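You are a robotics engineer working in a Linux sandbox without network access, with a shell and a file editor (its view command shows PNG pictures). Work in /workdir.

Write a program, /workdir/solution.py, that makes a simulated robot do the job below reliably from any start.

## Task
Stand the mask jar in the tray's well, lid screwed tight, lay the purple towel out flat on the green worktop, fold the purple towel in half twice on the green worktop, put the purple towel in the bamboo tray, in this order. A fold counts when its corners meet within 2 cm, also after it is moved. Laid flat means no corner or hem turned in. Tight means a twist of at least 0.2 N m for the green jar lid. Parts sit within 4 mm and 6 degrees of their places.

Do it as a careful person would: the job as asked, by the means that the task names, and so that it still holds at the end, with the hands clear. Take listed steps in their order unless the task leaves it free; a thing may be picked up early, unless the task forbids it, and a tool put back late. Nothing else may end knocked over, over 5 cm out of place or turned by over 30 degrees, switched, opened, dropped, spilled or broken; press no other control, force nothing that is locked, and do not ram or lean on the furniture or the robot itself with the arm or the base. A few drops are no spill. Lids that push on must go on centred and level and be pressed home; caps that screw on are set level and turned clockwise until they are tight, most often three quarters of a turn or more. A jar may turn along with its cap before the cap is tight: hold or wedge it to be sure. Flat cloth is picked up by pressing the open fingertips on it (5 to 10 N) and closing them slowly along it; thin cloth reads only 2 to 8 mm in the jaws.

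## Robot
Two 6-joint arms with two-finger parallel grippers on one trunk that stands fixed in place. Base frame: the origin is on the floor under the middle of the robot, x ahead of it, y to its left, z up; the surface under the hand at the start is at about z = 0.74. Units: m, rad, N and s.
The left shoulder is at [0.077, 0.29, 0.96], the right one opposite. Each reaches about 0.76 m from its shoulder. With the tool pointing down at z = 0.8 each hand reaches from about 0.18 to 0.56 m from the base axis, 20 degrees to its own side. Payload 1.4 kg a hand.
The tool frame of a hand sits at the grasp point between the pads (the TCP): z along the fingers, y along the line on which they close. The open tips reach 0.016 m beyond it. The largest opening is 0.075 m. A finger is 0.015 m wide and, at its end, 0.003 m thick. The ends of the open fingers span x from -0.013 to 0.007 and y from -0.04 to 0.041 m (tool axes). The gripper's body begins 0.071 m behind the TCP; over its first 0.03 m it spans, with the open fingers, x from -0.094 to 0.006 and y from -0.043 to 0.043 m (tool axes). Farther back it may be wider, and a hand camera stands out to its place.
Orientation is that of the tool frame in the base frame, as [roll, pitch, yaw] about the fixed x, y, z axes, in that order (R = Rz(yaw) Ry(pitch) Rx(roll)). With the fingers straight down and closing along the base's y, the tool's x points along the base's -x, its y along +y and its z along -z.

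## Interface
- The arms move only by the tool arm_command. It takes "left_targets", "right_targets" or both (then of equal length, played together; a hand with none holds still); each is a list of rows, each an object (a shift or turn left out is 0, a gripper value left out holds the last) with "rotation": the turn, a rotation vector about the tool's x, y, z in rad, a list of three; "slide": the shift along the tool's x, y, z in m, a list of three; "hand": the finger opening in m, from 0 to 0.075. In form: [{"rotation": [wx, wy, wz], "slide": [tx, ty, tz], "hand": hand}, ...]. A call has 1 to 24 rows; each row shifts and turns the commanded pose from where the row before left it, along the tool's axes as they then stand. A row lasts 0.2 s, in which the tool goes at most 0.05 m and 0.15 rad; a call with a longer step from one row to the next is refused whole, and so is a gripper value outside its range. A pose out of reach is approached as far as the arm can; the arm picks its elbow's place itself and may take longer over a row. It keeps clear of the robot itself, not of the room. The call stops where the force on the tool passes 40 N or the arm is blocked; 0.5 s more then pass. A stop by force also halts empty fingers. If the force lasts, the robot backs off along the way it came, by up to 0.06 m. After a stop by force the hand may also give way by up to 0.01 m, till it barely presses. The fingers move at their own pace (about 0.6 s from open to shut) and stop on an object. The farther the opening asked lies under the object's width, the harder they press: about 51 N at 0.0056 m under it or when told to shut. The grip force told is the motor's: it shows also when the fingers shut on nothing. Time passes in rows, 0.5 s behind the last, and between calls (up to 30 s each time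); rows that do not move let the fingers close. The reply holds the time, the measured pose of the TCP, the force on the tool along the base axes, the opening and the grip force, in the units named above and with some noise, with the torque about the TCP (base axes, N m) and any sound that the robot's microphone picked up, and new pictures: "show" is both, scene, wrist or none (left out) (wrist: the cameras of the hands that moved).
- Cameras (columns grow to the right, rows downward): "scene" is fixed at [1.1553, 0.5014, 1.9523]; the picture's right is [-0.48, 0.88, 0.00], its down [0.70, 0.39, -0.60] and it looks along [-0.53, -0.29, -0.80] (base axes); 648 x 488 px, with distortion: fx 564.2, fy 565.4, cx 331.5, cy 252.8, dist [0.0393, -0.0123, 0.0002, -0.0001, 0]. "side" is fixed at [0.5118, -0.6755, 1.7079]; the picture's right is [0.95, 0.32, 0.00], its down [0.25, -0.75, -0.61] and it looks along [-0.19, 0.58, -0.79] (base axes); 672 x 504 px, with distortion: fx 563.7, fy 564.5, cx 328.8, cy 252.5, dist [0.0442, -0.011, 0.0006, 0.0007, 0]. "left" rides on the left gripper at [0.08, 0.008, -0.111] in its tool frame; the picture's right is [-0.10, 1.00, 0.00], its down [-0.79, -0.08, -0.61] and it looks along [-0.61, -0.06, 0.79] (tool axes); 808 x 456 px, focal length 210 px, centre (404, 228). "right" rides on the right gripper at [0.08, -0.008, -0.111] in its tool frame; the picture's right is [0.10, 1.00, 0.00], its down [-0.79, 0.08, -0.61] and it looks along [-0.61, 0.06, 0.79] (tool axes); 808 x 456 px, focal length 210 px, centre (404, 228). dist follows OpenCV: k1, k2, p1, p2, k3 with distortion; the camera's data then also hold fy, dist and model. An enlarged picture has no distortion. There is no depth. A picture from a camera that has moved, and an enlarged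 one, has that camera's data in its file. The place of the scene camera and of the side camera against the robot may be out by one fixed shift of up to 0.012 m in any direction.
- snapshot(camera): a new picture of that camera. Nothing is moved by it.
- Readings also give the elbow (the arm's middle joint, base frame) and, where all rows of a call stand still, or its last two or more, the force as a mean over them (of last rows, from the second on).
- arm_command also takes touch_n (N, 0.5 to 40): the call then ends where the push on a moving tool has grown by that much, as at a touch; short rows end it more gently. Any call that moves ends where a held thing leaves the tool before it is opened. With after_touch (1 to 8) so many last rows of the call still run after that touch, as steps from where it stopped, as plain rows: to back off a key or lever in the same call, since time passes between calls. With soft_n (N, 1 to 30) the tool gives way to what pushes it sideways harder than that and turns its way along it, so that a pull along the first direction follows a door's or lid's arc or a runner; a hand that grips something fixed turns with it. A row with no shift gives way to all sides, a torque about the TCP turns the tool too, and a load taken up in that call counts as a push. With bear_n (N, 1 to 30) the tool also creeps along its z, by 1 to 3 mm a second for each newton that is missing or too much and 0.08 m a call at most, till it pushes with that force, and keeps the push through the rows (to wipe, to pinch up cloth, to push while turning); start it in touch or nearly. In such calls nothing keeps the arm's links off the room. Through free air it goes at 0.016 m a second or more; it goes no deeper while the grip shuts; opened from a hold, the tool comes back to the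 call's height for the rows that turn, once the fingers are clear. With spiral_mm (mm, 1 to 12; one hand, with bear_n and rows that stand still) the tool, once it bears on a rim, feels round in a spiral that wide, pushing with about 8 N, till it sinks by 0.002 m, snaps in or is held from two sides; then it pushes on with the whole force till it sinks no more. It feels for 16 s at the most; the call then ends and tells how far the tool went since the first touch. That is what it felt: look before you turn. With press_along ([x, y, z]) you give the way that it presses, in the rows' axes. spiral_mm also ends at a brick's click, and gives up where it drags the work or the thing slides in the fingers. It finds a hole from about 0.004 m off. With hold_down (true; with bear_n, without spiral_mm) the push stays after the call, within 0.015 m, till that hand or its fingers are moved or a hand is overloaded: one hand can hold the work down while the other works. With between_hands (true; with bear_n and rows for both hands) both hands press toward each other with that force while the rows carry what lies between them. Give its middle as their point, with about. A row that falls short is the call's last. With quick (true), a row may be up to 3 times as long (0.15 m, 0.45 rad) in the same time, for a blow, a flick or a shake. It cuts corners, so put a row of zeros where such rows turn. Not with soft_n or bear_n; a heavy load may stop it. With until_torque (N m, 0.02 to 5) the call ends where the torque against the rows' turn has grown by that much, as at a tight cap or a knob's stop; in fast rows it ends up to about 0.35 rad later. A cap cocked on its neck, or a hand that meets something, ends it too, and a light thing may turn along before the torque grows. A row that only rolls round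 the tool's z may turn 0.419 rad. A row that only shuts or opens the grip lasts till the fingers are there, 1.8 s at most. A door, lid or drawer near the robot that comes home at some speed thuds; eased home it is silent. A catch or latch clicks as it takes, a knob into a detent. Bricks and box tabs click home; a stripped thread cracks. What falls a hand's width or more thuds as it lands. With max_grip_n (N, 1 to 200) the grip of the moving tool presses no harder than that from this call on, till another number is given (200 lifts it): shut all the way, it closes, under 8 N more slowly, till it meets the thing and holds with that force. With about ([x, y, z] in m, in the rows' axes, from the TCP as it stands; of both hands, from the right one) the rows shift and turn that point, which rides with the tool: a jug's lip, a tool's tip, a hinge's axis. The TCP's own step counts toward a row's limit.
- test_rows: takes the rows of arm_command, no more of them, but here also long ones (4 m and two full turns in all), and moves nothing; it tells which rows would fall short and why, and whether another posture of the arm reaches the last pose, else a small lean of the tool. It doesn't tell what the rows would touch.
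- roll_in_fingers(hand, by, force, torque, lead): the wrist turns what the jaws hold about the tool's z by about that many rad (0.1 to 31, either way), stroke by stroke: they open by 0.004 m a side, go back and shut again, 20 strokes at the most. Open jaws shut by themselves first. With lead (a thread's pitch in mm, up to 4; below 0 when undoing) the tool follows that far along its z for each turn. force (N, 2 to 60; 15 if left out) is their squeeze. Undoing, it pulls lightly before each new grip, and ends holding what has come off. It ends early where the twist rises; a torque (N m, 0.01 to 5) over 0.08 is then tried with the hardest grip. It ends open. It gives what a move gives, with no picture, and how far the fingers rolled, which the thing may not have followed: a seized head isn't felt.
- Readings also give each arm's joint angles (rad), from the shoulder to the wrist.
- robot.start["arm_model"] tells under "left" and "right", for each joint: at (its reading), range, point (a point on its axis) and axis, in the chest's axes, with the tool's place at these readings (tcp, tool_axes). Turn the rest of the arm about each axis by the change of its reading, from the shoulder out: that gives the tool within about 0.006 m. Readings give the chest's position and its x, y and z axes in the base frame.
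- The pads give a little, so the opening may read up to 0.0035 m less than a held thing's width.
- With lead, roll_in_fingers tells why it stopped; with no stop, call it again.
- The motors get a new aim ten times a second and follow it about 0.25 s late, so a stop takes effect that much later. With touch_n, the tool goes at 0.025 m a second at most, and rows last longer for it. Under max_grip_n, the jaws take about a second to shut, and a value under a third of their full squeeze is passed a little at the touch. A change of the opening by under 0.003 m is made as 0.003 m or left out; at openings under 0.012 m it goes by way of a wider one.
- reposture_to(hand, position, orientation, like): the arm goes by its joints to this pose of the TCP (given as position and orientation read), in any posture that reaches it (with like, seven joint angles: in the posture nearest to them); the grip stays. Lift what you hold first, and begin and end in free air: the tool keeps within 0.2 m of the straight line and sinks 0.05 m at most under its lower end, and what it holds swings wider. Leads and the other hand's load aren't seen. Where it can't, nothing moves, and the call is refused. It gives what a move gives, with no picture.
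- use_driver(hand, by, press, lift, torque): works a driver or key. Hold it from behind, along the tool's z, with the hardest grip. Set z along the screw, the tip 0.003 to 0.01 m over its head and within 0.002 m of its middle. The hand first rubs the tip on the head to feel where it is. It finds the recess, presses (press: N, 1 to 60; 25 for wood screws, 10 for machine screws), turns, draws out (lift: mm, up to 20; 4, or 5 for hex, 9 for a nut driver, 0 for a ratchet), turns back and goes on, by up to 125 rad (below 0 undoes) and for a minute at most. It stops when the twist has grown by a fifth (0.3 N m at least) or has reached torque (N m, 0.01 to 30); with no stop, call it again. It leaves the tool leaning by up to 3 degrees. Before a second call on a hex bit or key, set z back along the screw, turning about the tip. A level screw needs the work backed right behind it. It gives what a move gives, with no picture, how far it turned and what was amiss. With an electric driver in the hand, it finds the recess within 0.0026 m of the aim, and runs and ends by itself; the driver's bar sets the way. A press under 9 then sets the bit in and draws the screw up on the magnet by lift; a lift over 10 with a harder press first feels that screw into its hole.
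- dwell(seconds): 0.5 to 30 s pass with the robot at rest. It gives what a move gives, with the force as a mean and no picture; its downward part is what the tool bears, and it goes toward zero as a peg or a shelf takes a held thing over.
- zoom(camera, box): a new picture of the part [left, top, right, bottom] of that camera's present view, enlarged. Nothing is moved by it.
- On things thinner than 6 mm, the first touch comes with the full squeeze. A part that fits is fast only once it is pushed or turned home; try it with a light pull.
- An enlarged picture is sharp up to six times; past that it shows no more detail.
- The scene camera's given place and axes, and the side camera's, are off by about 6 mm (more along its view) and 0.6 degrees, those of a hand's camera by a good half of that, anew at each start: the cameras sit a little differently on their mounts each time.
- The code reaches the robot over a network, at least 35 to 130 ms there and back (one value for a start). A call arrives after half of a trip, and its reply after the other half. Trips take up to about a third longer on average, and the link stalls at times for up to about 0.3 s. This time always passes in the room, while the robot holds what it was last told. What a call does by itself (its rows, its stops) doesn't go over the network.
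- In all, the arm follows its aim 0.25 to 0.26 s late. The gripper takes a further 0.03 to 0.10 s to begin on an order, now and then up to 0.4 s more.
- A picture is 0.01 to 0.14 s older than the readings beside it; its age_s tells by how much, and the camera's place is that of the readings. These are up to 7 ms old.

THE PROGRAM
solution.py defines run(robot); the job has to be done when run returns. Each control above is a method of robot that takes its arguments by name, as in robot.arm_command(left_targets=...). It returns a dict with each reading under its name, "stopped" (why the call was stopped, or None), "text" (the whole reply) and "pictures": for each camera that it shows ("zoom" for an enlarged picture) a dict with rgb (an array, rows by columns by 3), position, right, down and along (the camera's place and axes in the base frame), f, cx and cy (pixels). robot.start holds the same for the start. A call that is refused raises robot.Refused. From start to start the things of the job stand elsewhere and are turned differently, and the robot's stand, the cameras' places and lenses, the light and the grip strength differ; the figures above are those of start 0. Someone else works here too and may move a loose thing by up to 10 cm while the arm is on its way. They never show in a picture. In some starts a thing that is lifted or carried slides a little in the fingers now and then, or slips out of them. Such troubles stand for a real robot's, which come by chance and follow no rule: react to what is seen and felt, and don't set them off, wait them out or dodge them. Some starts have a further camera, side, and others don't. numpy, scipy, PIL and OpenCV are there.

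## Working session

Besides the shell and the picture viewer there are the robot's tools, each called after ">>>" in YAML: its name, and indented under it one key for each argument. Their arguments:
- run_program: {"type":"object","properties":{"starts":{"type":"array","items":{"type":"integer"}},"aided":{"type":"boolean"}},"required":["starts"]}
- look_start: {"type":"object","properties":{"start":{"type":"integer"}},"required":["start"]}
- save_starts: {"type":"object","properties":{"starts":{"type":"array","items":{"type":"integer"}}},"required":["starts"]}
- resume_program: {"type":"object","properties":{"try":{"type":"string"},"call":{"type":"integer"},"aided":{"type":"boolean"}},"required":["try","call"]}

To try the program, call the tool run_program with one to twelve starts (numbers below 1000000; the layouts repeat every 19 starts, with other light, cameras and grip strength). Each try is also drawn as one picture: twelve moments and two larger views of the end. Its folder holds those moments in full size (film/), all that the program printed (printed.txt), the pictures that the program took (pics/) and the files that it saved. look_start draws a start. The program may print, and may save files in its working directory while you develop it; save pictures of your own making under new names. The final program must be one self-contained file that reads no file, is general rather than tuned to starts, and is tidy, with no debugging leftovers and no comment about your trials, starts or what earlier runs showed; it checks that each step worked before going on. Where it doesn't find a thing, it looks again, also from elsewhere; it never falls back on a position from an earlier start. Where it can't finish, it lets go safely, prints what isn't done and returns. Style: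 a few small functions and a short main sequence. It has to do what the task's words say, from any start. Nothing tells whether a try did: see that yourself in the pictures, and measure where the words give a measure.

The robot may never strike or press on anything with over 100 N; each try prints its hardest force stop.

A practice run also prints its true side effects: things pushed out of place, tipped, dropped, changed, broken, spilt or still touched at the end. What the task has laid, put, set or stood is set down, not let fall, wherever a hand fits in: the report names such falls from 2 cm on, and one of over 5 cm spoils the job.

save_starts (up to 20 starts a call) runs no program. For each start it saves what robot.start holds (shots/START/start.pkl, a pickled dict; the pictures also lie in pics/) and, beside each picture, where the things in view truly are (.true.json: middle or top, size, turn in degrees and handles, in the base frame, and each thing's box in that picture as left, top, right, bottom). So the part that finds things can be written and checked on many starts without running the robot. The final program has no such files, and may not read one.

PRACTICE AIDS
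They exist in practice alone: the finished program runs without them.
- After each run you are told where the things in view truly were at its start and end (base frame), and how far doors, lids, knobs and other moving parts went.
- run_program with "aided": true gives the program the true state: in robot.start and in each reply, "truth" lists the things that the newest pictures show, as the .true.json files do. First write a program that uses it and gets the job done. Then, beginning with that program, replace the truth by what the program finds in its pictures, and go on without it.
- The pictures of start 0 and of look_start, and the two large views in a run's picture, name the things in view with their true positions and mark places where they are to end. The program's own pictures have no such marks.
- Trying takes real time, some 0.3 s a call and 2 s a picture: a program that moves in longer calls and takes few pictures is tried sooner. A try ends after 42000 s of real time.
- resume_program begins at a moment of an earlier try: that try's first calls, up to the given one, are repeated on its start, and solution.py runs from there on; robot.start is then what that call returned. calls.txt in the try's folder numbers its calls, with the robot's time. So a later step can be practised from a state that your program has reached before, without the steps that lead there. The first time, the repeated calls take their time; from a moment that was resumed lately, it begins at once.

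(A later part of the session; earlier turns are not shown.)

```bash
cd /workdir/dev; cat parts/f_fold.py harness.py exp55.py build.py
```

```text
# ---------------------------------------------------------------- folding the towel

def find_corner(body, arm, point, way, height):
    """Just where the corner is that points along a way and is expected near a point."""
    view = look(body, arm, [at(point + 0.08 * corner, height) for corner in CORNERS])
    tip = Shape(body, [view], height, Grid(point - 0.075, point + 0.075, 0.0006)).tip(way)
    trace("corner", view, tip, height)
    if abs(tip - point).max() > 0.06:
        raise Failed("the towel isn't where it was seen")
    return tip


def ease(body, goals):
    """Brings the fingertips to their points, heights and axes, making up for how far the soft arms have stayed off."""
    poses = {arm: fingertips(*goal) for arm, goal in goals.items()}
    poses = {arm: [(place + arm.aimed[0] - arm.pose[0], axes)] for arm, (place, axes) in poses.items()}
    if body.move(poses, step=0.015, rest=2) or not all(map(holds_cloth, goals)):
        raise Failed("the towel was lost on the way")


def tips_place(arm):
    place, axes = arm.pose
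    return (place + TIP * axes[:, 2])[:2]


def first_fold(body, shape):
    """Takes both near corners, each with one finger on the worktop beside it, and turns them over onto the far ones."""
    angle, _, tips, _ = shape.survey()
    ahead, left = toward(angle), toward(angle + np.pi / 2)
    near, far = dict(zip(body.arms, tips[[3, 0]])), dict(zip(body.arms, tips[[2, 1]]))
    axes = {arm: facing(angle - arm.sign * np.pi / 2, 0, arm.sign * 0.06) for arm in body.arms}
    inset = {arm: 0.006 * ahead - arm.sign * 0.022 * left for arm in body.arms}
    body.travel({arm: fingertips(near[arm] + inset[arm], 0.06, axes[arm]) for arm in body.arms}, 0.1, hand=0.055, rest=2)
    near = {arm: find_corner(body, arm, near[arm], angle + arm.sign * 2.36, 0.006) for arm in body.arms}
    press_on(body, {arm: (near[arm] + inset[arm], axes[arm]) for arm in body.arms}, 0.055, 8)
    inset = {arm: tips_place(arm) - near[arm] for arm in body.arms}
    trace("inset", *inset.values())
    shut_on(body, body.arms)
    axes = {arm: facing(-arm.sign * np.pi / 2) for arm in body.arms}
    edge, y = max(0.46, body.worktop.near + 0.2), tips[:, 1].mean()
    half = norm(tips_place(body.left) - tips_place(body.right)) / 2 + 0.004
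    lead(body, {arm: [(tips_place(arm), 0.025, axes[arm]), ([edge - 0.2, y + arm.sign * half], 0.095, axes[arm])] for arm in body.arms}, rest=2)
    far = {arm: np.array([edge, y + arm.sign * LENGTH / 2]) for arm in body.arms}
    for path in ((0.1, 0.089), (0.05, 0.074), (0.015, 0.044)), ():
        far = {arm: find_corner(body, arm, far[arm], arm.sign * 0.785, 0.007) for arm in body.arms}
        trace("far", tw(body))
        middle, across = np.mean(list(far.values()), axis=0), unit(far[body.left] - far[body.right])
        ahead = across[::-1] * [1, -1]
        goals = {arm: middle + (0.01 + arm.sign * half + sum(inset.values()) @ left / 2) * across
                 - (inset[arm] @ toward(angle) + 0.033) * ahead for arm in body.arms}
        axes = {arm: facing(heading(-arm.sign * across)) for arm in body.arms}
        if path:
            lead(body, {arm: [(goals[arm] - by * ahead, height, axes[arm]) for by, height in path] for arm in body.arms}, step=0.02, rest=2)
    ease(body, {arm: (goals[arm], 0.029, axes[arm]) for arm in body.arms})
    trace("landed", *(tips_place(arm) - goals[arm] for arm in body.arms), tw(body))
    body.grip(body.arms, OPEN)
    trace("pairs", "open")
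    body.move({arm: [shifted(arm.aimed, [*(0.04 * ahead), 0]), shifted(arm.aimed, [*(0.04 * ahead), 0.06])] for arm in body.arms}, step=0.015)
    trace("pairs", "FOLD1")


def second_fold(body, shape):
    """The right hand takes the strip's right end, draws the strip toward itself and turns that end over onto the other."""
    arm, angle = body.right, shape.rectangle((WIDTH / 2, LENGTH))[1]
    ahead, left = toward(angle), toward(angle + np.pi / 2)
    corner, inset = shape.tip(angle - 0.785), 0.011 * left - 0.03 * ahead
    axes = facing(angle, 0.15, 0.1)
    body.travel({arm: fingertips(corner + inset, 0.07, axes)}, 0.1, hand=OPEN, rest=2)
    corner = find_corner(body, arm, corner, angle - 0.785, 0.012)
    press_on(body, {arm: (corner + inset, axes)}, OPEN, 11, layers=2)
    inset = (tips_place(arm) - corner) @ np.c_[ahead, left]
    trace("inset", inset)
    shut_on(body, [arm])
    if arm.gap < 0.006:
        raise Failed("the fingers caught one layer only")
    end, along = find_tray(body)
    x, rim = tips_place(arm)[0], (end - 0.172 * along)[1] + 0.095
    axes = facing(0, 0.15)
    lead(body, {arm: [(tips_place(arm), 0.025, axes), ([x, rim], 0.115, axes), ([x, rim - 0.05], 0.175, axes),
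                      ([x, rim + 0.1], 0.14, axes)]}, rest=2)
    corner = find_corner(body, arm, np.array([x + 0.03, rim + 0.255]), 0.785, 0.011)
    trace("end", tw(body))
    goal = corner + [inset[0], -inset[1] - 0.033]
    lead(body, {arm: [(goal - [0, 0.05], 0.094, axes), (goal - [0, 0.015], 0.055, axes)]}, step=0.02, rest=2)
    trace("look", arm, corner)
    ease(body, {arm: (goal, 0.039, axes)})
    trace("landed", tips_place(arm) - goal, tw(body))
    body.grip([arm], OPEN)
    trace("stack", "open")
    body.go(arm, shifted(arm.aimed, [0, 0.05, 0]), shifted(arm.aimed, [0, 0.04, 0.065]), step=0.015)
    trace("stack", "FOLD2")


# ---------------------------------------------------------------- putting the towel in the tray

def turn_packet(body, shape):
    """Presses on the folded towel and slides it round, so that it lies along the tray with its closed side toward it."""
    arm, (end, along) = body.right, find_tray(body)
    corners, angle = shape.rectangle((0.145, 0.228))
    start, goal = corners.mean(0), end - 0.208 * along + 0.24 * toward(heading(along) + np.pi / 2)
    press_on(body, {arm: (start, facing(angle))}, OPEN, 5, layers=4)
    body.go(arm, *(pressing(arm, point, facing(yaw), 5, 4) for point, yaw in
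                   zip(np.linspace(start, goal, 5), np.linspace(angle, heading(along) + np.pi / 2, 5))), step=0.02)
    body.go(arm, raised(arm.aimed, 0.08))
    trace("stack", "TURNED")


def draw_into_tray(body, shape):
    """Takes the folded towel by the middle of its closed side and draws it over the rim."""
    arm, (end, along) = body.right, find_tray(body)
    corners, angle = shape.rectangle((0.228, 0.145))
    middle, left, axes = end - 0.208 * along, toward(heading(along) + np.pi / 2), facing(heading(along))
    point = corners[:2].mean(0) + 0.021 * toward(angle + np.pi / 2)
    pinch(body, {arm: (point, facing(angle, 0, 0.15))}, OPEN, 12, layers=2.5)
    lead(body, {arm: [(point, 0.03, facing(angle)), (middle + ((point - middle) @ left - 0.02) * left, 0.06, axes),
                      (middle + 0.07 * left, 0.06, axes), (middle + 0.02 * left, 0.055, axes), (middle - 0.012 * left, 0.04, axes)]},
         step=0.02, rest=2)
    body.grip([arm], OPEN)
    body.go(arm, *(shifted(arm.aimed, [*(-0.035 * left), height]) for height in (0.005, 0.08)), step=0.015)
    trace("stack", "END")


import pickle, os, time
np.set_printoptions(suppress=True, precision=1, linewidth=200)
OUT = open('dev.txt', 'w')
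def say(*a):
    print(*a, file=OUT, flush=True)
class Counting:
    def __init__(s, r): s.watch = 0; s.r = r; s.n = 0; s.truth = {}; s.note(r.start)
    def note(s, reply):
        for t in reply.get('truth') or []: s.truth[t['name']] = t
    def __getattr__(s, k):
        f = getattr(s.r, k)
        if k in ('start', 'Refused'): return f
        def g(**kw):
            if k=='arm_command' and 'show' not in kw and getattr(s,'watch',0): kw['show']='wrist'
            s.n += 1; reply = f(**kw); s.note(reply)
            odd = [l[:300] for l in reply['text'].split('\n') if not l.startswith(('left_', 'right_', 'chest', 't:', 'left joints allow', 'right joints allow', 'stops so far', 'picture'))]
            if odd and k not in ('snapshot', 'zoom', 'test_rows'): say('  !', s.n, k, odd)
            return reply
        return g
def save_state(b, **extra):
    st = dict(arms=[{k: v for k, v in a.__dict__.items() if k not in('reply','load')} for a in b.arms], top=b.worktop.numbers, n=b.robot.n, truth=b.robot.truth,
              extra={**getattr(b, 'extra', {}), **extra}, model=b.start0)
    b.extra = st['extra']
    pickle.dump(st, open(f'state_{b.robot.n}.pkl', 'wb')); pass
def begin(robot, state=None):
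    r = Counting(robot)
    if state is None:
        b = Body(r); b.start0 = {k: v for k, v in robot.start.items() if k != 'pictures'}; b.views = survey(b)
        keep_all('views',b.views)
        T = r.truth; c = T.get('green worktop', {}).get('top'); w = b.worktop
        b.extra = {}
        if c:
            mid = np.array([w.far - .305 - .003, (w.left + w.right) / 2 + .001]); b.extra['gauge'] = (np.array(c[:2]), mid, w.numbers[0])
        save_state(b); return b
    st = pickle.load(open(state, 'rb')); b = Body.__new__(Body); b.robot = r; r.n = st['n']; r.truth = {**st['truth'], **r.truth}
    b.left, b.right = b.arms = Arm.__new__(Arm), Arm.__new__(Arm)
    for a, d in zip(b.arms, st['arms']): a.__dict__.update(d)
    b.worktop = Worktop(st['top']); b.extra = st['extra']; b.start0 = st['model']; b.reply = robot.start
    if 'left_position' in robot.start: b.take(robot.start)
    return b
def mine(b, p):
    c, mid, yaw = b.extra['gauge']; p = np.array(p, float); out = p.copy()
    out[..., :2] = (p[..., :2] - c + mid) @ turn([0, 0, yaw])[:2, :2].T; return out
def true_of(b, name, key='centre'): return mine(b, b.robot.truth[name][key])
def keep(name, v):
    d = dict(rgb=v.rgb, focal=v.focal, centre=v.centre, place=v.place, axes=v.axes, colour=v.arm.colour, arm=v.arm.side if v.arm else None)
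    pickle.dump(d, open(name + '.view', 'wb'))
def tell(b, arm, tag=''):
    r = b.reply; s = arm.side
    say(b.robot.n, tag, 't', r['t'], 'p', (arm.pose[0] - TOP * UP) * 1e3, 'F', r.get(s + '_mean force', r[s + '_wrist_force']), 'Tq', r[s + '_wrist_torque'], 'gap', r[s + '_finger_gap'], r[s + '_grip_force'], 'miss', (arm.measured[0] - arm.aim[0]) * 1e3)
def box(c,r,h): return np.array([[c[0]+i*r,c[1]+j*r,TOP+k*h] for i in(-1,1) for j in(-1,1) for k in(0,1)])
def towel(b,tag=''):
    t=b.robot.truth['purple towel'];c=mine(b,t['own_corners'])
    say('   towel',tag,((c-TOP*UP)*1e3).round().astype(int).tolist(),'top',round(t['top_z']-TOP,3),'open',t['lies_open'],'sides',norm(c-np.roll(c,-1,0))*1e3,{k:v for k,v in t.items() if k not in('name','centre','corners','top_z','own_corners','lies_open','box')})
    return c
def shot(b,name,cam='scene'):
    r=b.robot.snapshot(camera=cam);cv2.imwrite(name+'.png',r['pictures'][cam]['rgb'][...,::-1])
def pinch0(b,spots,opening=.04,depth=.004,rows=5):
    b.move({a:[(at(p,.06),F)] for a,(p,F) in spots.items()},hand=opening,rest=0)
    b.move({a:[(at(p,.03),F),(at(p,depth),F)] for a,(p,F) in spots.items()},rest=2,step=.015)
    for a in spots: tell(b,a,'pressed')
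    b.send({a:[{'hand':h} for h in np.linspace(opening,0,rows+1)[1:].tolist()]+[{}] for a in spots},show='wrist')
    for a in spots: tell(b,a,'shut')
def depth(a,p,force): return force*norm(np.array(p[:2])-a.points[1][:2])**2/60
def pinch1(b,spots,opening=.05,force=8,layers=1,grip=30,above=.06):
    h=.018+.003*layers
    b.move({a:[(at(p,above),F)] for a,(p,F) in spots.items()},hand=opening,rest=0)
    b.move({a:[(at(p,h+.012),F),(at(p,h-depth(a,p,force)),F)] for a,(p,F) in spots.items()},rest=1,step=.015)
    for a in spots: tell(b,a,'pressed')
    b.send({a:[{'hand':0},{}] for a in spots},max_grip_n=grip)
    for a in spots: tell(b,a,'shut')
def fold1(b,c):
    L,R=b.arms;far={R:c[1,:2],L:c[2,:2]}
    P={a:far[a]+[-.033,-a.sign*.014] for a in b.arms}
    F=lambda a:facing(-a.sign*np.pi/2)
    pinch1(b,{a:(P[a],F(a)) for a in b.arms},opening=.045)
    yc=(P[L][1]+P[R][1])/2
    def both(*path,**k): return b.move({a:[(at([x if x else P[a][0],yc+a.sign*.208 if x else P[a][1]],h),F(a)) for x,h in path] for a in b.arms},**k)
    both((0,.04),(.48,.2),(.52,.31),step=.03,rest=2)
    both((.44,.26),(.31,.13),step=.03,rest=1);shot(b,'f1a');c=towel(b)
    free={R:c[0,:2],L:c[3,:2]}
    def fin(*path,**k): return b.move({a:[(at(free[a]+[dx,-a.sign*.011],h),F(a)) for dx,h in path] for a in b.arms},**k)
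    fin((-.11,.105),(-.065,.06),(-.048,.035),(-.048,.012),step=.02);shot(b,'f1b');towel(b);tell(b,L);tell(b,R)
    fin((-.014,.012),step=.006,hand=(.004,.07));tell(b,L);tell(b,R)
    fin((-.014,.06),(-.06,.16));shot(b,'f1c');return towel(b,'FOLD1')
def spread(c): return "spread %.0f"%(max(norm(c[i,:2]-c[j,:2]) for i in range(4) for j in range(i))*1e3)
def purple(v): return norm(v.tint-[-.54,-.78])<.35
def rect_of(b,views,h=.008):
    g=Grid();m=largest(g.share(views,lambda v:purple(v)&(v.beside_hand()>0),h)[0]>.3)
    r=cv2.minAreaRect((g.points[m]*1e3).astype(np.float32));p=cv2.boxPoints(r)/1e3
    say('rect',(p*1e3).round().tolist());return p
def scoop_pose(arm,point,way,tilt,h,opening=OPEN,flip=1):
    F=facing(heading(way)-flip*np.pi/2,0,flip*tilt)
    low=-np.sign(F[2,1])
    return at(point,h)-F@[0,low*(opening/2+.003),TIP],F
def crease_pose(pin,way,gap,tilt,h,flip=1):
    F=facing(heading(way)-flip*np.pi/2,0,flip*tilt)
    return at(pin,h)-F@[0,flip*(gap/2+.0015),TIP],F
def crease_grip(b,arm,e,way,D=.05,t0=.15,t1=.15,force=7,flip=1,n=14):
    pin=e+D*way;h=.012-depth(arm,pin,force)
    b.go(arm,crease_pose(pin,way,OPEN,t0,.07,flip),hand=OPEN,rest=0)
    b.go(arm,crease_pose(pin,way,OPEN,t0,.035,flip),crease_pose(pin,way,OPEN,t0,h,flip),step=.012);tell(b,arm,'pressed')
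    gaps=np.linspace(OPEN,.018,n+1)[1:]
    rows,arm.aim=arm.rows_to([crease_pose(pin,way,g,t,h,flip) for g,t in zip(gaps,np.linspace(t0,t1,n+1)[1:])])
    for r,g in zip(rows,gaps): r['hand']=float(g)
    b.send({arm:rows});tell(b,arm,'narrow')
    b.send({arm:[{'hand':0},{}]},max_grip_n=30);tell(b,arm,'shut')
def pattern(b,u,tag=''):
    t=b.robot.truth['purple towel'];c=mine(b,t['own_corners']);d=(c[:,:2]-c[:,:2].mean(0))*1e3;u=toward(u)
    say('   ',tag,'at',(c.mean(0)[:2]*1e3).round(),'along',(d@u).round(),'across',(d@[-u[1],u[0]]).round(),'z',((c[:,2]-TOP)*1e3).round(),spread(c),'top',round(t['top_z']-TOP,3))
    return c
def stack(b,u,tag='',order=(1,0,3,2)):
    t=b.robot.truth['purple towel'];c=mine(b,t['own_corners'])[list(order)];d=(c[:,:2]-c[:,:2].mean(0))*1e3;u=toward(u);I=lambda a:np.round(a).astype(int).tolist()
    say(tag,'at',I(c.mean(0)[:2]*1e3),'along',I(d@u),'across',I(d@[-u[1],u[0]]),'z',I((c[:,2]-TOP)*1e3),spread(c))
    return c
def rpy(arm):
    F=arm.pose[1];z=F[:,2];return np.round([np.arcsin(z[0]),np.arcsin(z[1]),heading(-F[:,0])],2).tolist()
def flip2(b,D=.05,w=.03,s=.03,tilt=0.,pitch=.15,rim=-.253,pics=True):
    L,R=b.arms;c=towel(b)
    b.go(L,(at([.3,.33],.22),facing(0)))
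    u=unit(c[2:,:2].mean(0)-c[:2,:2].mean(0));n=np.array([u[1],-u[0]]);A=heading(n)
    P=c[:2,:2].mean(0)-w*n+(D-.039)*u
    pinch1(b,{R:(P,facing(A,pitch,.1))},opening=.075,layers=2,force=11);towel(b)
    if pics: keep('p',look(b,R,box(R.pose[0],.05,.04)))
    def go(*path,**k): return b.go(R,*[(at(p,h),facing(A,pitch,r)) for p,h,r in path],**k)
    go((P,.04,.1),([P[0],rim+.0],.13,0),([P[0],rim-.05],.19,0),step=.025);c=towel(b)
    if pics: shot(b,'s2')
    E=c[2:,:2].mean(0);u=toward(np.pi/2);n=toward(0);A=0
    T=E-w*n
    go((T-.22*u,.17,0),(T-.15*u,.155,0),step=.025);c=towel(b);E=c[2:,:2].mean(0);T=E-w*n
    if pics: shot(b,'s3');keep('q',look(b,R))
    go((T-.09*u,.11,-tilt/2),(T-s*u,.055,-tilt),step=.02);towel(b);tell(b,R);say(rpy(R))
    if pics: shot(b,'s4');keep('r',look(b,R,box(R.pose[0],.06,.04)))
    b.send({R:[{'hand':.075},{}]});shot(b,'s5');stack(b,np.pi/2,'open',(2,3,0,1))
    go((T+(.05-s)*u,.055,-tilt),step=.015)
    go((T+(.04-s)*u,.12,0),(T-.1*u-.03*n,.2,0));shot(b,'s6');return stack(b,np.pi/2,'FOLD2',(2,3,0,1))
def grab(b,arm,e,way,D=.055,tilt=.15,force=7):
    P=e+(D-.039)*way
    pinch1(b,{arm:(P,facing(heading(way)-np.pi/2,0,tilt))},opening=.075,layers=2.5,force=force)
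    return P
def flip1(b,D=.035,w=.022,s=.02,shear=.007,goal=.45,op=.055,pics=True,hold=False):
    L,R=b.arms;c=towel(b);c=c[:,:2]
    o=np.argsort(c[:,0]);near=c[o[:2]][np.argsort(-c[o[:2],1])];fi=o[2:][np.argsort(-c[o[2:],1])]
    P={a:near[k]+[D-op/2-.0015,-a.sign*w] for k,a in enumerate(b.arms)}
    F=lambda a,r=0:facing(-a.sign*np.pi/2,0,a.sign*r)
    pinch1(b,{a:(P[a],F(a,.06)) for a in b.arms},opening=op,force=8);towel(b)
    if pics: keep('f1p',look(b,L,box(L.pose[0],.05,.04)))
    def both(f,*path,**k): return b.move({a:[(at(f[a]+[dx,0],h),F(a)) for dx,h in path] for a in b.arms},**k)
    both(P,(0,.04),step=.025,rest=0)
    G={a:np.array([goal-.2,P[a][1]]) for a in b.arms}
    both(G,(0,.11),step=.025);c=towel(b)[:,:2]
    if pics: shot(b,'f1a')
    T={a:c[fi[k]]+[0,shear-a.sign*(w+.002)] for k,a in enumerate(b.arms)}
    both(T,(-.14,.105),(-.09,.09),(-.055,.06),(-s,.045),step=.02);towel(b);tell(b,L);tell(b,R)
    if pics: shot(b,'f1b');keep('f1q',look(b,L,box(L.pose[0],.05,.04)))
    if hold: return T
    b.send({a:[{'hand':.075},{}] for a in b.arms})
    both(T,(0,.045),(0,.1),(-.1,.18));shot(b,'f1c');return towel(b,'FOLD1')
def into_tray(b,c,A,near,yc,D=.06,w=.035,pics=True):
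    L,R=b.arms;O=(2,3,0,1);u=toward(A);n=toward(A-np.pi/2)
    P=c[:,:2].mean(0)-w*n-(D-.039)*u
    pinch1(b,{R:(P,facing(A-np.pi/2,.25,-.15))},opening=.075,layers=2.5,force=12)
    def go(name,*path,**k):
        b.go(R,*[(at([x,y],h),facing(np.radians(a),0,r)) for x,y,h,a,r in path],**{'step':.02,**k})
        if name and pics: shot(b,name);stack(b,np.radians(path[-1][3]+90),name,O)
    y=yc+.065-w;a=np.degrees(A)-90
    go('',(*P,.06,a,0),(P[0]-.02,P[1]-.05,.15,0,0),(.37,-.15,.25,0,0))
    go('t2',(near+.2,y,.25,90,0),(near+.24,y,.245,90,0),rest=3)
    go('t3',(near+.24,y,.215,90,0),(near+.175,y,.18,90,0),(near+.11,y,.11,90,0),(near+.07,y,.055,90,0))
    b.send({R:[{'hand':.075},{}]});go('t4',(near+.069,y,.055,90,0))
    go('t5',(near+.035,y,.06,90,.2),(near+.01,y,.07,90,.45),step=.012);tell(b,R)
    go('',(near+.04,y,.13,90,.3),(.36,-.15,.2,0,0),step=.035);shot(b,'t6');stack(b,np.pi,'END',O)

def keep_all(name,views):
    pickle.dump([dict(rgb=v.rgb, focal=v.focal, centre=v.centre, place=v.place, axes=v.axes, colour=v.arm.colour, arm=v.arm.side) for v in views],open(name+'.pkl','wb'))
TR={'n':0,'b':None}
def mosaic(b,shape,views,name):
    g=Grid((.17,-.33),(.75,.4),.0012);acc=np.zeros(g.shape+(3,));W=np.zeros(g.shape)
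    for v in views:
        w=g.warp(v,v.clear&(v.beside_hand()>0),.004)**4/(1e-3+(norm(g.points-v.place[:2])/(v.place[2]-TOP))**2+.1)**6+1e-12*g.warp(v,v.clear,.004)
        acc+=w[...,None]*g.warp(v,v.rgb,.004);W+=w
    I=np.clip(acc/np.maximum(W,1e-20)[...,None]*1.2,0,255).astype(np.uint8)
    cs,_=cv2.findContours((shape.grid.read(shape.mask,g.points)>.5).astype(np.uint8),cv2.RETR_EXTERNAL,cv2.CHAIN_APPROX_NONE);cv2.drawContours(I,cs,-1,(255,255,0),1)
    if 'purple towel' in b.robot.truth and 'gauge' in b.extra:
        for k,p in enumerate(g.index(mine(b,b.robot.truth['purple towel']['own_corners']))): cv2.circle(I,(int(p[1]),int(p[0])),3,[(255,0,0),(0,255,255),(255,255,255),(0,0,0)][k],-1)
    cv2.imwrite(name+'.png',I[::-1,::-1,::-1])
def tw(b):
    if 'purple towel' not in b.robot.truth or 'gauge' not in b.extra: return ''
    t=b.robot.truth['purple towel'];c=mine(b,t['own_corners'])
    return f"{((c-TOP*UP)*1e3).round().astype(int).tolist()} open {t['lies_open']} top {round((t['top_z']-TOP)*1e3)}".replace(', ',' ')
def trace(tag,*a):
    b=TR['b'];out=[]
    if tag=='held' or b is None: return
    if tag=='shot': shot(b,f's{b.robot.n+1}');say(b.robot.n,'shot',tw(b));return
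    if tag=='shape':
        mosaic(b,a[0],a[1],f'o{b.robot.n}');keep_all(f'views_{b.robot.n}',a[1]);save_state(b);say(b.robot.n,'shape %.3f'%a[0].share,tw(b),*a[2:]);return
    if a and isinstance(a[0],View):
        v,th,pose=a[:3];I=v.rgb.copy()
        for p in v.pixels(pose[0]+th.points@pose[1].T): cv2.circle(I,(int(p[0]+.5),int(p[1]+.5)),1,(255,0,0),-1)
        TR['n']+=1;cv2.imwrite(f"m{TR['n']}.png",I[::-1,::-1,::-1]);keep(f"m{TR['n']}",v);out.append(f"[m{TR['n']}] {th.name}")
        a=((pose[0]-TOP*UP),)+a[3:]
    for x in a:
        if isinstance(x,Arm):
            r=b.reply;out.append(f"{x.side[0]} {np.round((x.pose[0]-TOP*UP)*1e3).astype(int).tolist()} {rpy(x)} Fz {r[x.side+'_wrist_force'][2]} gap {x.gap*1e3:.1f}".replace(', ',' '))
        elif isinstance(x,tuple): out.append(str(np.round((x[0]-TOP*UP)*1e3,1)))
        elif isinstance(x,np.ndarray): out.append(str(np.round(x*1e3,1)))
        elif isinstance(x,float): out.append(f'{x:.4g}' if abs(x)<.1 else f'{x:.2f}')
        else: out.append(str(x))
    say(b.robot.n,tag,*out)
    if tag=='step': save_state(b,tight=b.tight);keep_all(f'views_{b.robot.n}',b.views)
    T=b.robot.truth
    if getattr(b.robot,'watch',0) and tag in('turned','down','lid above seat','tight','seated','aligned') and 'mask jar' in T:
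        say('      true',*[f"{n[-3:]} {np.round((true_of(b,n)-TOP*UP)*1e3).astype(int)} yaw {T[n]['yaw']} tilt {T[n]['tilt']}" for n in('green jar lid','mask jar')])
def find_state(robot):
    import glob
    if robot.start['t']==0: return None
    j=np.r_[np.array(robot.start['left_joint angles'])[JOINTS],np.array(robot.start['right_joint angles'])[JOINTS]]
    for f in sorted(glob.glob('/workdir/runs/0[5-9]*/state_*.pkl')+glob.glob('/workdir/runs/[1-9]*/state_*.pkl')):
        try: st=pickle.load(open(f,'rb'))
        except Exception: continue
        if abs(np.r_[st['arms'][0]['joints'],st['arms'][1]['joints']]-j).max()<1e-6: say('from',f);return f
    raise RuntimeError('no state')
_begin=begin
def begin(*a):
    if len(a)==1: a=(a[0],find_state(a[0]))
    b=_begin(*a);TR['b']=b
    for arm in b.arms: arm.__dict__.setdefault('lost',False);arm.__dict__.setdefault('load',None)
    return b

def tr(b,tag):
    b.robot.snapshot(camera='left');T=b.robot.truth
    l,j=np.array(T['green jar lid']['centre']),np.array(T['mask jar']['centre'])
    say('   TRUE',tag,'lid-jar',(l-j)*1e3,'jar',j*1e3,'tilt',T['green jar lid']['tilt'],T['mask jar']['tilt'])

def zshot(b,name,lo=(.15,-.25,0),hi=(.6,.3,.4),cam='scene'):
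    p=b.start0.get('cams',{}).get(cam) if 0 else None
    if 'cam' not in TR: TR['cam']=b.robot.snapshot(camera=cam)['pictures'][cam]
    p=TR['cam'];X=np.array([[x,y,TOP+z] for x in(lo[0],hi[0]) for y in(lo[1],hi[1]) for z in(lo[2],hi[2])])-p['position']
    u=np.c_[p['cx']+p['f']*(X@p['right'])/(X@p['along']),p['cy']+p['f']*(X@p['down'])/(X@p['along'])]
    H,W=p['rgb'].shape[:2];m=(u.min(0)+u.max(0))/2;h=min(1,max(np.ptp(u,axis=0)/[W,H]))*np.array([W,H])/2;m=np.clip(m,h,[W,H]-h)
    r=b.robot.zoom(camera=cam,box=[int(v) for v in(*(m-h),*(m+h))]);cv2.imwrite(name+'.png',r['pictures']['zoom']['rgb'][...,::-1]);say(b.robot.n,name,tw(b),'gaps %.1f %.1f'%(b.left.gap*1e3,b.right.gap*1e3))
_trace=trace
def trace(*a):
    try: _trace(*a)
    except Exception as e: say('TRACE ERROR',a[0],repr(e))
def fresh(b):
    b.robot.snapshot(camera='scene');return mine(b,b.robot.truth['purple towel']['own_corners'])
def pairs(b,tag):
    c=fresh(b);o=np.argsort(c[:,1]);I=lambda a:np.round(a*1e3).astype(int).tolist();out=[]
    top=TR.get('top',[0,3])
    for p in (o[:2],o[2:]):
        p=sorted(p,key=lambda k:k in top);out+=[I(c[p[1],:2]-c[p[0],:2]),'z',I(c[p,2]-TOP)]
    say(b.robot.n,tag,'top-bottom R/L',*out,'at',I(c[o[0],:2]),I(c[o[3],:2]))
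def stack2(b,tag):
    c=fresh(b);t=b.robot.truth['purple towel'];u=heading(c[:,:2].mean(0)-mine(b,t['centre'])[:2])-.57
    u=np.round(u/(np.pi/2)+(.0))*np.pi/2 if abs(wrap(4*u))<1.2 else u
    stack(b,heading(c[:,:2].mean(0)-mine(b,t['centre'])[:2])+.57 if TR.get('free') else np.round((heading(c[:,:2].mean(0)-mine(b,t['centre'])[:2])+.57)/(np.pi/2))*np.pi/2,f'{b.robot.n} {tag}',(2,3,0,1))
_trace2=trace
def trace(tag,*a):
    b=TR['b']
    try:
        if tag=='corner':
            v,tip,h=a;I=v.rgb.copy();p=v.pixels(at(tip,h));cv2.circle(I,(int(p[0]+.5),int(p[1]+.5)),3,(255,255,0),-1);cv2.imwrite(f'c{b.robot.n}.png',I[::-1,::-1,::-1]);keep(f'c{b.robot.n}',v);pickle.dump((tip,mine(b,b.robot.truth['purple towel']['own_corners']) if b.robot.truth else None),open(f'c{b.robot.n}.true','wb'))
            if 'purple towel' in b.robot.truth:
                c=mine(b,b.robot.truth['purple towel']['own_corners'])[:,:2];d=(tip-c)*1e3
                say(b.robot.n,'corner',v.arm.side[0],np.round(tip*1e3),'seen-true',[(k,*np.round(d[k],1).tolist()) for k in range(4) if norm(d[k])<45])
        elif tag=='look': v=look(b,a[0],[at(a[1]+.06*c,.01) for c in CORNERS]);keep(f'l{b.robot.n}',v);cv2.imwrite(f'l{b.robot.n}.png',v.rgb[::-1,::-1,::-1])
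        elif tag=='pairs': pairs(b,a[0])
        elif tag=='stack': stack2(b,a[0])
        else: _trace2(tag,*a)
    except Exception as e: say('TRACE ERROR',tag,repr(e))
def run(robot):
    t=time.time();b=begin(robot);b.tight=False;b.swept=0
    try:
        if robot.start['t']==0: persist(b,jar_step,put_back,9)
        say('JAR DONE',b.robot.n)
        persist(b,spread_step,lay_down,8)
        say('FLAT',b.robot.n)
        first_fold(b,Shape(b,b.views))
        second_fold(b,see_towel(b,.008))
        turn_packet(b,see_towel(b,.015))
        draw_into_tray(b,see_towel(b,.015))
        see_towel(b,.02)
    except Failed as e: print(e);say('FAILED',e)
    except Exception:
        import traceback;say(traceback.format_exc())
    save_state(b);say('wall',time.time()-t,b.reply['t'])
import sys,glob
src=''.join(open(f).read() for f in sorted(glob.glob('/workdir/dev/parts/*.py')))
open('/workdir/dev/lib.py','w').write(src)
if len(sys.argv)>1:
    open('/workdir/solution.py','w').write(src+''.join(open('/workdir/dev/'+f).read() for f in sys.argv[1:] if f!='final'))
```

```bash
cd /workdir/dev; cat ts.sh; sh ts.sh 066 57; echo ------; sh ts.sh 066 64
```

```text
# towel log of a run: sh ts.sh run start
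sed -n '/JAR DONE/,$p' ../runs/$1_start$2/dev.txt | sed -E 's/ +/ /g; s/\[\[.*\]\] open/open/; s/\[[-0-9. ]*\] Fz/Fz/g; s/approached as far as the arm can//' | cut -c1-${3:-150}
JAR DONE 121
124 shape 0.247 open 0.26 top 76
124 grip [461. 104.3] -0.0963
127 pinch l [463 99 19] Fz 9.4 gap 6.0
131 shape 0.455 open 0.41 top 58
131 grip [396.4 7.9] -0.41
134 pinch r [400 10 18] Fz 8.3 gap 4.4
141 stretch 0.37 0.01829 0.006 0.0042
148 shape 0.965 open 0.96 top 19
148 survey -0.06981 [4.5 0.2 6.6 6. ] [423.9 274.9 424.7 254.7]
FLAT 148
151 corner l [336. 263.] seen-true [(3, 0.5, -0.9)]
153 corner r [ 291. -160.] seen-true [(0, -0.4, 1.3)]
155 inset [ 5.4 -22.3] [ 6.3 20.9]
156 pinch l [347 241 16] Fz 4.3 gap 4.2 r [301 -138 19] Fz 6.4 gap 4.0
159 corner l [461. 255.] seen-true [(2, -7.2, 0.2)]
161 corner r [ 456. -172.] seen-true [(1, -6.4, 3.2)]
161 far open 0.78 top 113
164 corner l [470. 257.] seen-true [(2, -2.6, 1.0)]
166 corner r [ 459. -174.] seen-true [(1, -3.2, 0.2)]
166 far open 0.51 top 63
167 landed [ 1. -1.2] [-1.5 -0.7] open 0.5 top 47
169 open top-bottom R/L [-7, 11] z [5, 37] [-6, 9] z [6, 16] at [462, -174] [468, 265]
171 FOLD1 top-bottom R/L [5, 7] z [5, 11] [-6, 9] z [6, 16] at [462, -175] [468, 265]
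174 shape 0.511 open 0.51 top 21
177 corner r [ 467. -164.] seen-true [(0, 0.0, 3.8), (1, 5.1, 10.7)]
179 inset [-30.7 7.4]
180 pinch r [439 -148 18] Fz 10.8 gap 14.6
183 corner r [489. 29.] seen-true [(2, -3.5, 11.3), (3, 1.4, 6.3)]
183 end open 0.28 top 161
187 landed [ 0.3 -0.7] open 0.27 top 73
189 open at [489, 27] along [-2, 4, 8, -11] across [-1, 4, -3, 1] z [4, 9, 15, 33] spread 19
191 FOLD2 at [489, 27] along [-2, 4, 8, -11] across [-1, 4, -3, 1] z [4, 9, 15, 33] spread 19
194 shape 0.277 open 0.27 top 37
200 TURNED at [212, -37] along [-2, 4, 8, -11] across [-2, 3, -3, 2] z [4, 9, 15, 34] spread 20
203 shape 0.281 open 0.27 top 37
206 pinch r [315 -149 23] Fz 10.9 gap 14.0
210 END at [193, -278] along [-3, 3, 8, -8] across [-7, 5, 3, -2] z [8, 14, 21, 33] spread 17
213 shape 0.248 open 0.25 top 53
wall 857.4173107147217 364.3
------
JAR DONE 125
128 shape 0.252 open 0.26 top 69
131 pinch l [583 37 31] Fz 12.0 gap 17.9
136 shape 0.270 open 0.28 top 62
136 grip [540.4 56.3] -0.76
139 pinch l [559 45 23] Fz 8.4 gap 4.6
143 shape 0.375 open 0.43 top 56
143 grip [524.1 -23.6] 0.0201
146 pinch r [536 -15 21] Fz 9.1 gap 4.1
153 stretch 0.37 0.02293 0.0046 0.0041
160 shape 0.755 open 0.75 top 27
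160 survey -0.03491 [ 1.7 5.8 30. 137.1] [261.4 275.3 421.8 288.9]
165 swept [ 467. -174.5] [415.7 15.6] [294. 223.1] l [307 213 22] Fz 0.5 gap 39.6
169 shape 0.959 open 0.94 top 10
169 survey 0 [0.7 7.9 1.7 8.7] [424.7 266.1 424.6 269.1]
169 grip [532.2 198.1] 0.01489
172 pinch l [536 197 20] Fz 10.3 gap 4.6
172 grip [ 544.8 -159.2] -0.10
175 pinch r [552 -152 19] Fz 7.9 gap 4.4
181 stretch 0.39 0.024 0.0046 0.0044
188 shape 0.912 open 0.89 top 22
188 survey 0.03491 [7.6 0.2 5. 8.2] [424.5 236.7 432.1 272.9]
188 grip [539.8 213.8] 0.15
191 pinch l [545 213 20] Fz 8.4 gap 4.1
191 grip [ 543.9 -150.2] -0.05109
194 pinch r [551 -142 19] Fz 9.6 gap 4.4
200 stretch 0.39 0.02864 0.0041 0.0041
207 shape 0.911 open 0.9 top 23
207 survey 0.06981 [ 2.7 4.1 4.7 -0.7] [431.8 237.8 432.1 260.6]
207 grip [536.2 220.4] 0.14
210 pinch l [541 222 20] Fz 9.5 gap 4.1
210 grip [ 549.4 -144.5] -0.01587
213 pinch r [554 -134 19] Fz 10.3 gap 4.1
219 stretch 0.40 0.02927 0.0041 0.0044
226 shape 1.016 open 0.99 top 8
226 survey 0.03491 [ 1.9 -0.5 2.6 2. ] [431.5 273.9 431.5 272.9]
FLAT 226
229 corner l [278. 237.] seen-true [(3, -1.9, -1.1)]
231 corner r [ 290. -192.] seen-true [(0, -2.7, 1.7)]
233 inset [ 10.2 -22.8] [ 3.4 20. ]
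234 pinch l [293 214 18] Fz 3.1 gap 4.6 r [298 -172 19] Fz 2.5 gap 4.4
237 corner l [469. 248.] seen-true [(2, -5.2, -1.7)]
239 corner r [ 457. -180.] seen-true [(1, -8.3, 1.6)]
239 far open 0.77 top 113
242 corner l [478. 251.] seen-true [(2, -3.3, -0.3)]
244 corner r [ 458. -179.] seen-true [(1, -5.1, 0.2)]
244 far open 0.51 top 63
245 landed [-0.8 -0.7] [0.2 0.9] open 0.52 top 44
247 open top-bottom R/L [-6, 14] z [3, 34] [-8, 8] z [6, 13] at [464, -179] [475, 261]
249 FOLD1 top-bottom R/L [5, 10] z [3, 19] [-8, 8] z [6, 13] at [464, -179] [475, 261]
252 shape 0.521 open 0.52 top 21
255 corner r [ 474. -165.] seen-true [(0, 4.4, 4.3), (1, 9.3, 14.3)]
257 inset [-32.4 8.4]
258 pinch r [445 -148 22] Fz 12.0 gap 9.9
261 corner r [492. 16.] seen-true [(2, -8.4, 9.5), (3, -0.3, 3.5)]
261 end open 0.29 top 180
265 landed [ 1.4 -1. ] open 0.26 top 74
267 open at [489, 9] along [6, 12, -7, -12] across [-12, -4, 10, 6] z [5, 11, 51, 46] spread 26
269 FOLD2 at [492, 19] along [-4, 2, 11, -9] across [-10, -1, 6, 5] z [4, 9, 17, 32] spread 22
272 shape 0.271 open 0.27 top 38
278 TURNED at [307, -34] along [-6, 1, 11, -7] across [-9, -3, 4, 7] z [5, 9, 16, 31] spread 21
281 shape 0.270 open 0.27 top 39
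284 pinch r [402 -151 25] Fz 8.4 gap 13.1
288 END at [290, -274] along [-5, 0, 11, -6] across [-15, 0, 11, 4] z [28, 16, 21, 36] spread 31
291 shape 0.259 open 0.27 top 53
wall 1549.325849533081 554.8
```

```bash
cd /workdir/dev; sh ts.sh 066 60; echo ------; sh ts.sh 066 66; ls /workdir/runs | tail -20; nproc; free -g
```

```text
JAR DONE 142
145 shape 0.257 open 0.26 top 74
148 pinch l [550 111 30] Fz 14.2 gap 12.6
153 shape 0.279 open 0.29 top 61
153 grip [499.3 134.7] -0.16
156 pinch l [502 132 23] Fz 11.0 gap 11.9
160 shape 0.407 open 0.43 top 62
160 grip [427.3 55.3] -0.15
163 pinch r [431 61 22] Fz 9.8 gap 5.1
171 stretch 0.36 0.01822 0.0109 0.0048
178 shape 0.454 open 0.45 top 32
178 grip [535.8 237.9] 0.60
181 pinch l [542 233 19] Fz 8.9 gap 5.4
181 grip [ 541.6 -146.3] 0.06491
184 pinch r [543 -146 24] Fz 10.8 gap 5.1
198 shape 0.641 open 0.62 top 19
198 survey 0.56 [ 30. 180.4 30. 4.2] [417.6 66.8 479.1 268.6]
198 FAILED the right hand can't reach the towel there
202 shape 0.639 open 0.62 top 19
202 survey 0.56 [ 30. 179.1 30. 4.5] [414. 69.7 475.6 269.9]
202 grip [356.6 148.8] 0.31
205 pinch l [358 145 20] Fz 9.0 gap 4.1
209 shape 0.469 open 0.6 top 41
209 grip [ 437.4 -105.1] 0.32
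212 pinch r [434 -102 19] Fz 7.3 gap 4.8
217 stretch 0.36 0.01836 0.0041 0.0044
224 shape 0.781 open 0.76 top 43
224 survey -0.06981 [ 1.7 23.7 62. 4.5] [427. 219.3 421.6 185.6]
 ! 227 arm_command ['left hand out of reach, : row 17 (row 17: the arm would meet the other arm; short by 0.029 m and 0.0 rad)']
227 FAILED a hand was stopped on its way
 ! 230 arm_command ['right hand out of reach, : row 1 (row 1: the arm would meet the other arm; short by 0.019 m and 0.0 rad)']
230 FAILED a hand was stopped on its way
 ! 234 arm_command ['right hand out of reach, : row 1 (row 1: the arm would meet the other arm; short by 0.012 m and 0.0 rad)']
234 FAILED a hand was stopped on its way
FAILED it did not work in all tries
wall 1308.071667432785 444.8
------
JAR DONE 125
128 shape 0.245 open 0.26 top 74
128 grip [502.6 60.4] -0.13
131 pinch l [509 54 21] Fz 8.4 gap 8.5
135 shape 0.436 open 0.43 top 68
135 grip [518.6 39.7] 0.76
138 pinch r [538 48 21] Fz 6.1 gap 4.1
147 stretch 0.37 0.02678 0.0074 0.0041
154 shape 0.747 open 0.74 top 31
154 survey 0.10 [ 2.5 5.6 30. 124. ] [271.3 261.9 416.7 283. ]
160 swept [ 488. -156.5] [415.1 28.1] [270.1 211.7] l [266 212 19] Fz -0.7 gap 40.0
164 shape 0.909 open 0.89 top 28
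164 survey 0.10 [ 2.8 7.3 2.9 38.3] [348.4 258.4 420.3 256.8]
169 swept [ 489.5 -149. ] [418.5 37. ] [275. 219.4] l [279 213 21] Fz -0.3 gap 40.0
173 shape 0.956 open 0.94 top 11
173 survey 0.17 [6.1 5.1 3.5 7.7] [422.9 264.2 422.2 273.6]
173 grip [504.6 220.5] 0.16
176 pinch l [508 221 18] Fz 7.6 gap 4.1
176 grip [ 573.5 -129.3] 0.08564
179 pinch r [588 -121 20] Fz 6.0 gap 4.1
185 stretch 0.39 0.02516 0.0041 0.0041
192 shape 0.923 open 0.91 top 26
192 survey 0.03491 [-0.3 -0.9 5.1 4.7] [418.1 248.5 427.6 269.8]
192 grip [530.6 191.5] 0.08128
195 pinch l [533 191 19] Fz 7.2 gap 4.4
195 grip [ 537. -168.7] 0.001531
198 pinch r [544 -163 20] Fz 6.6 gap 4.4
204 stretch 0.39 0.0273 0.0044 0.0041
211 shape 0.923 open 0.91 top 21
211 survey 0.03491 [-0. -0.2 3.7 9.2] [433.5 251.1 430.1 239.7]
211 grip [532.1 204.8] 0.14
214 pinch l [537 202 19] Fz 8.7 gap 4.4
214 grip [ 544.1 -158. ] 0.01263
217 pinch r [554 -156 20] Fz 9.1 gap 2.6
224 stretch 0.41 0.03083 0.0044 0.003
231 shape 0.893 open 0.88 top 20
231 survey 0.06981 [1.5 7.5 4.6 2.2] [430.9 244.6 427.1 242.8]
231 grip [526.6 214.1] 0.18
234 pinch l [530 214 18] Fz 7.6 gap 4.4
234 grip [ 541.3 -145.9] 0.003229
237 pinch r [549 -140 21] Fz 6.1 gap 4.1
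243 stretch 0.39 0.02658 0.0044 0.0041
250 shape 0.908 open 0.9 top 20
250 survey 0.06981 [1. 5.1 3.5 3.2] [428.5 243.2 429.8 246.1]
250 grip [530.9 201.7] 0.14
253 pinch l [534 199 19] Fz 7.8 gap 4.4
253 grip [ 542.4 -161.4] -0.009589
256 pinch r [549 -160 20] Fz 8.1 gap 2.6
263 stretch 0.41 0.03052 0.0044 0.0026
FAILED it did not work in all tries
wall 1593.3275754451752 546.2
062_start46
062_start47
062_start49
062_start51
062_start53
063_start46
064_start46
065_start46
066_start57
066_start58
066_start59
066_start60
066_start61
066_start62
066_start63
066_start64
066_start66
066_start67
066_start68
066_start69
2
               total        used        free      shared  buff/cache   available
Mem:               3           0           3           0           0           3
Swap:              0           0           0
```

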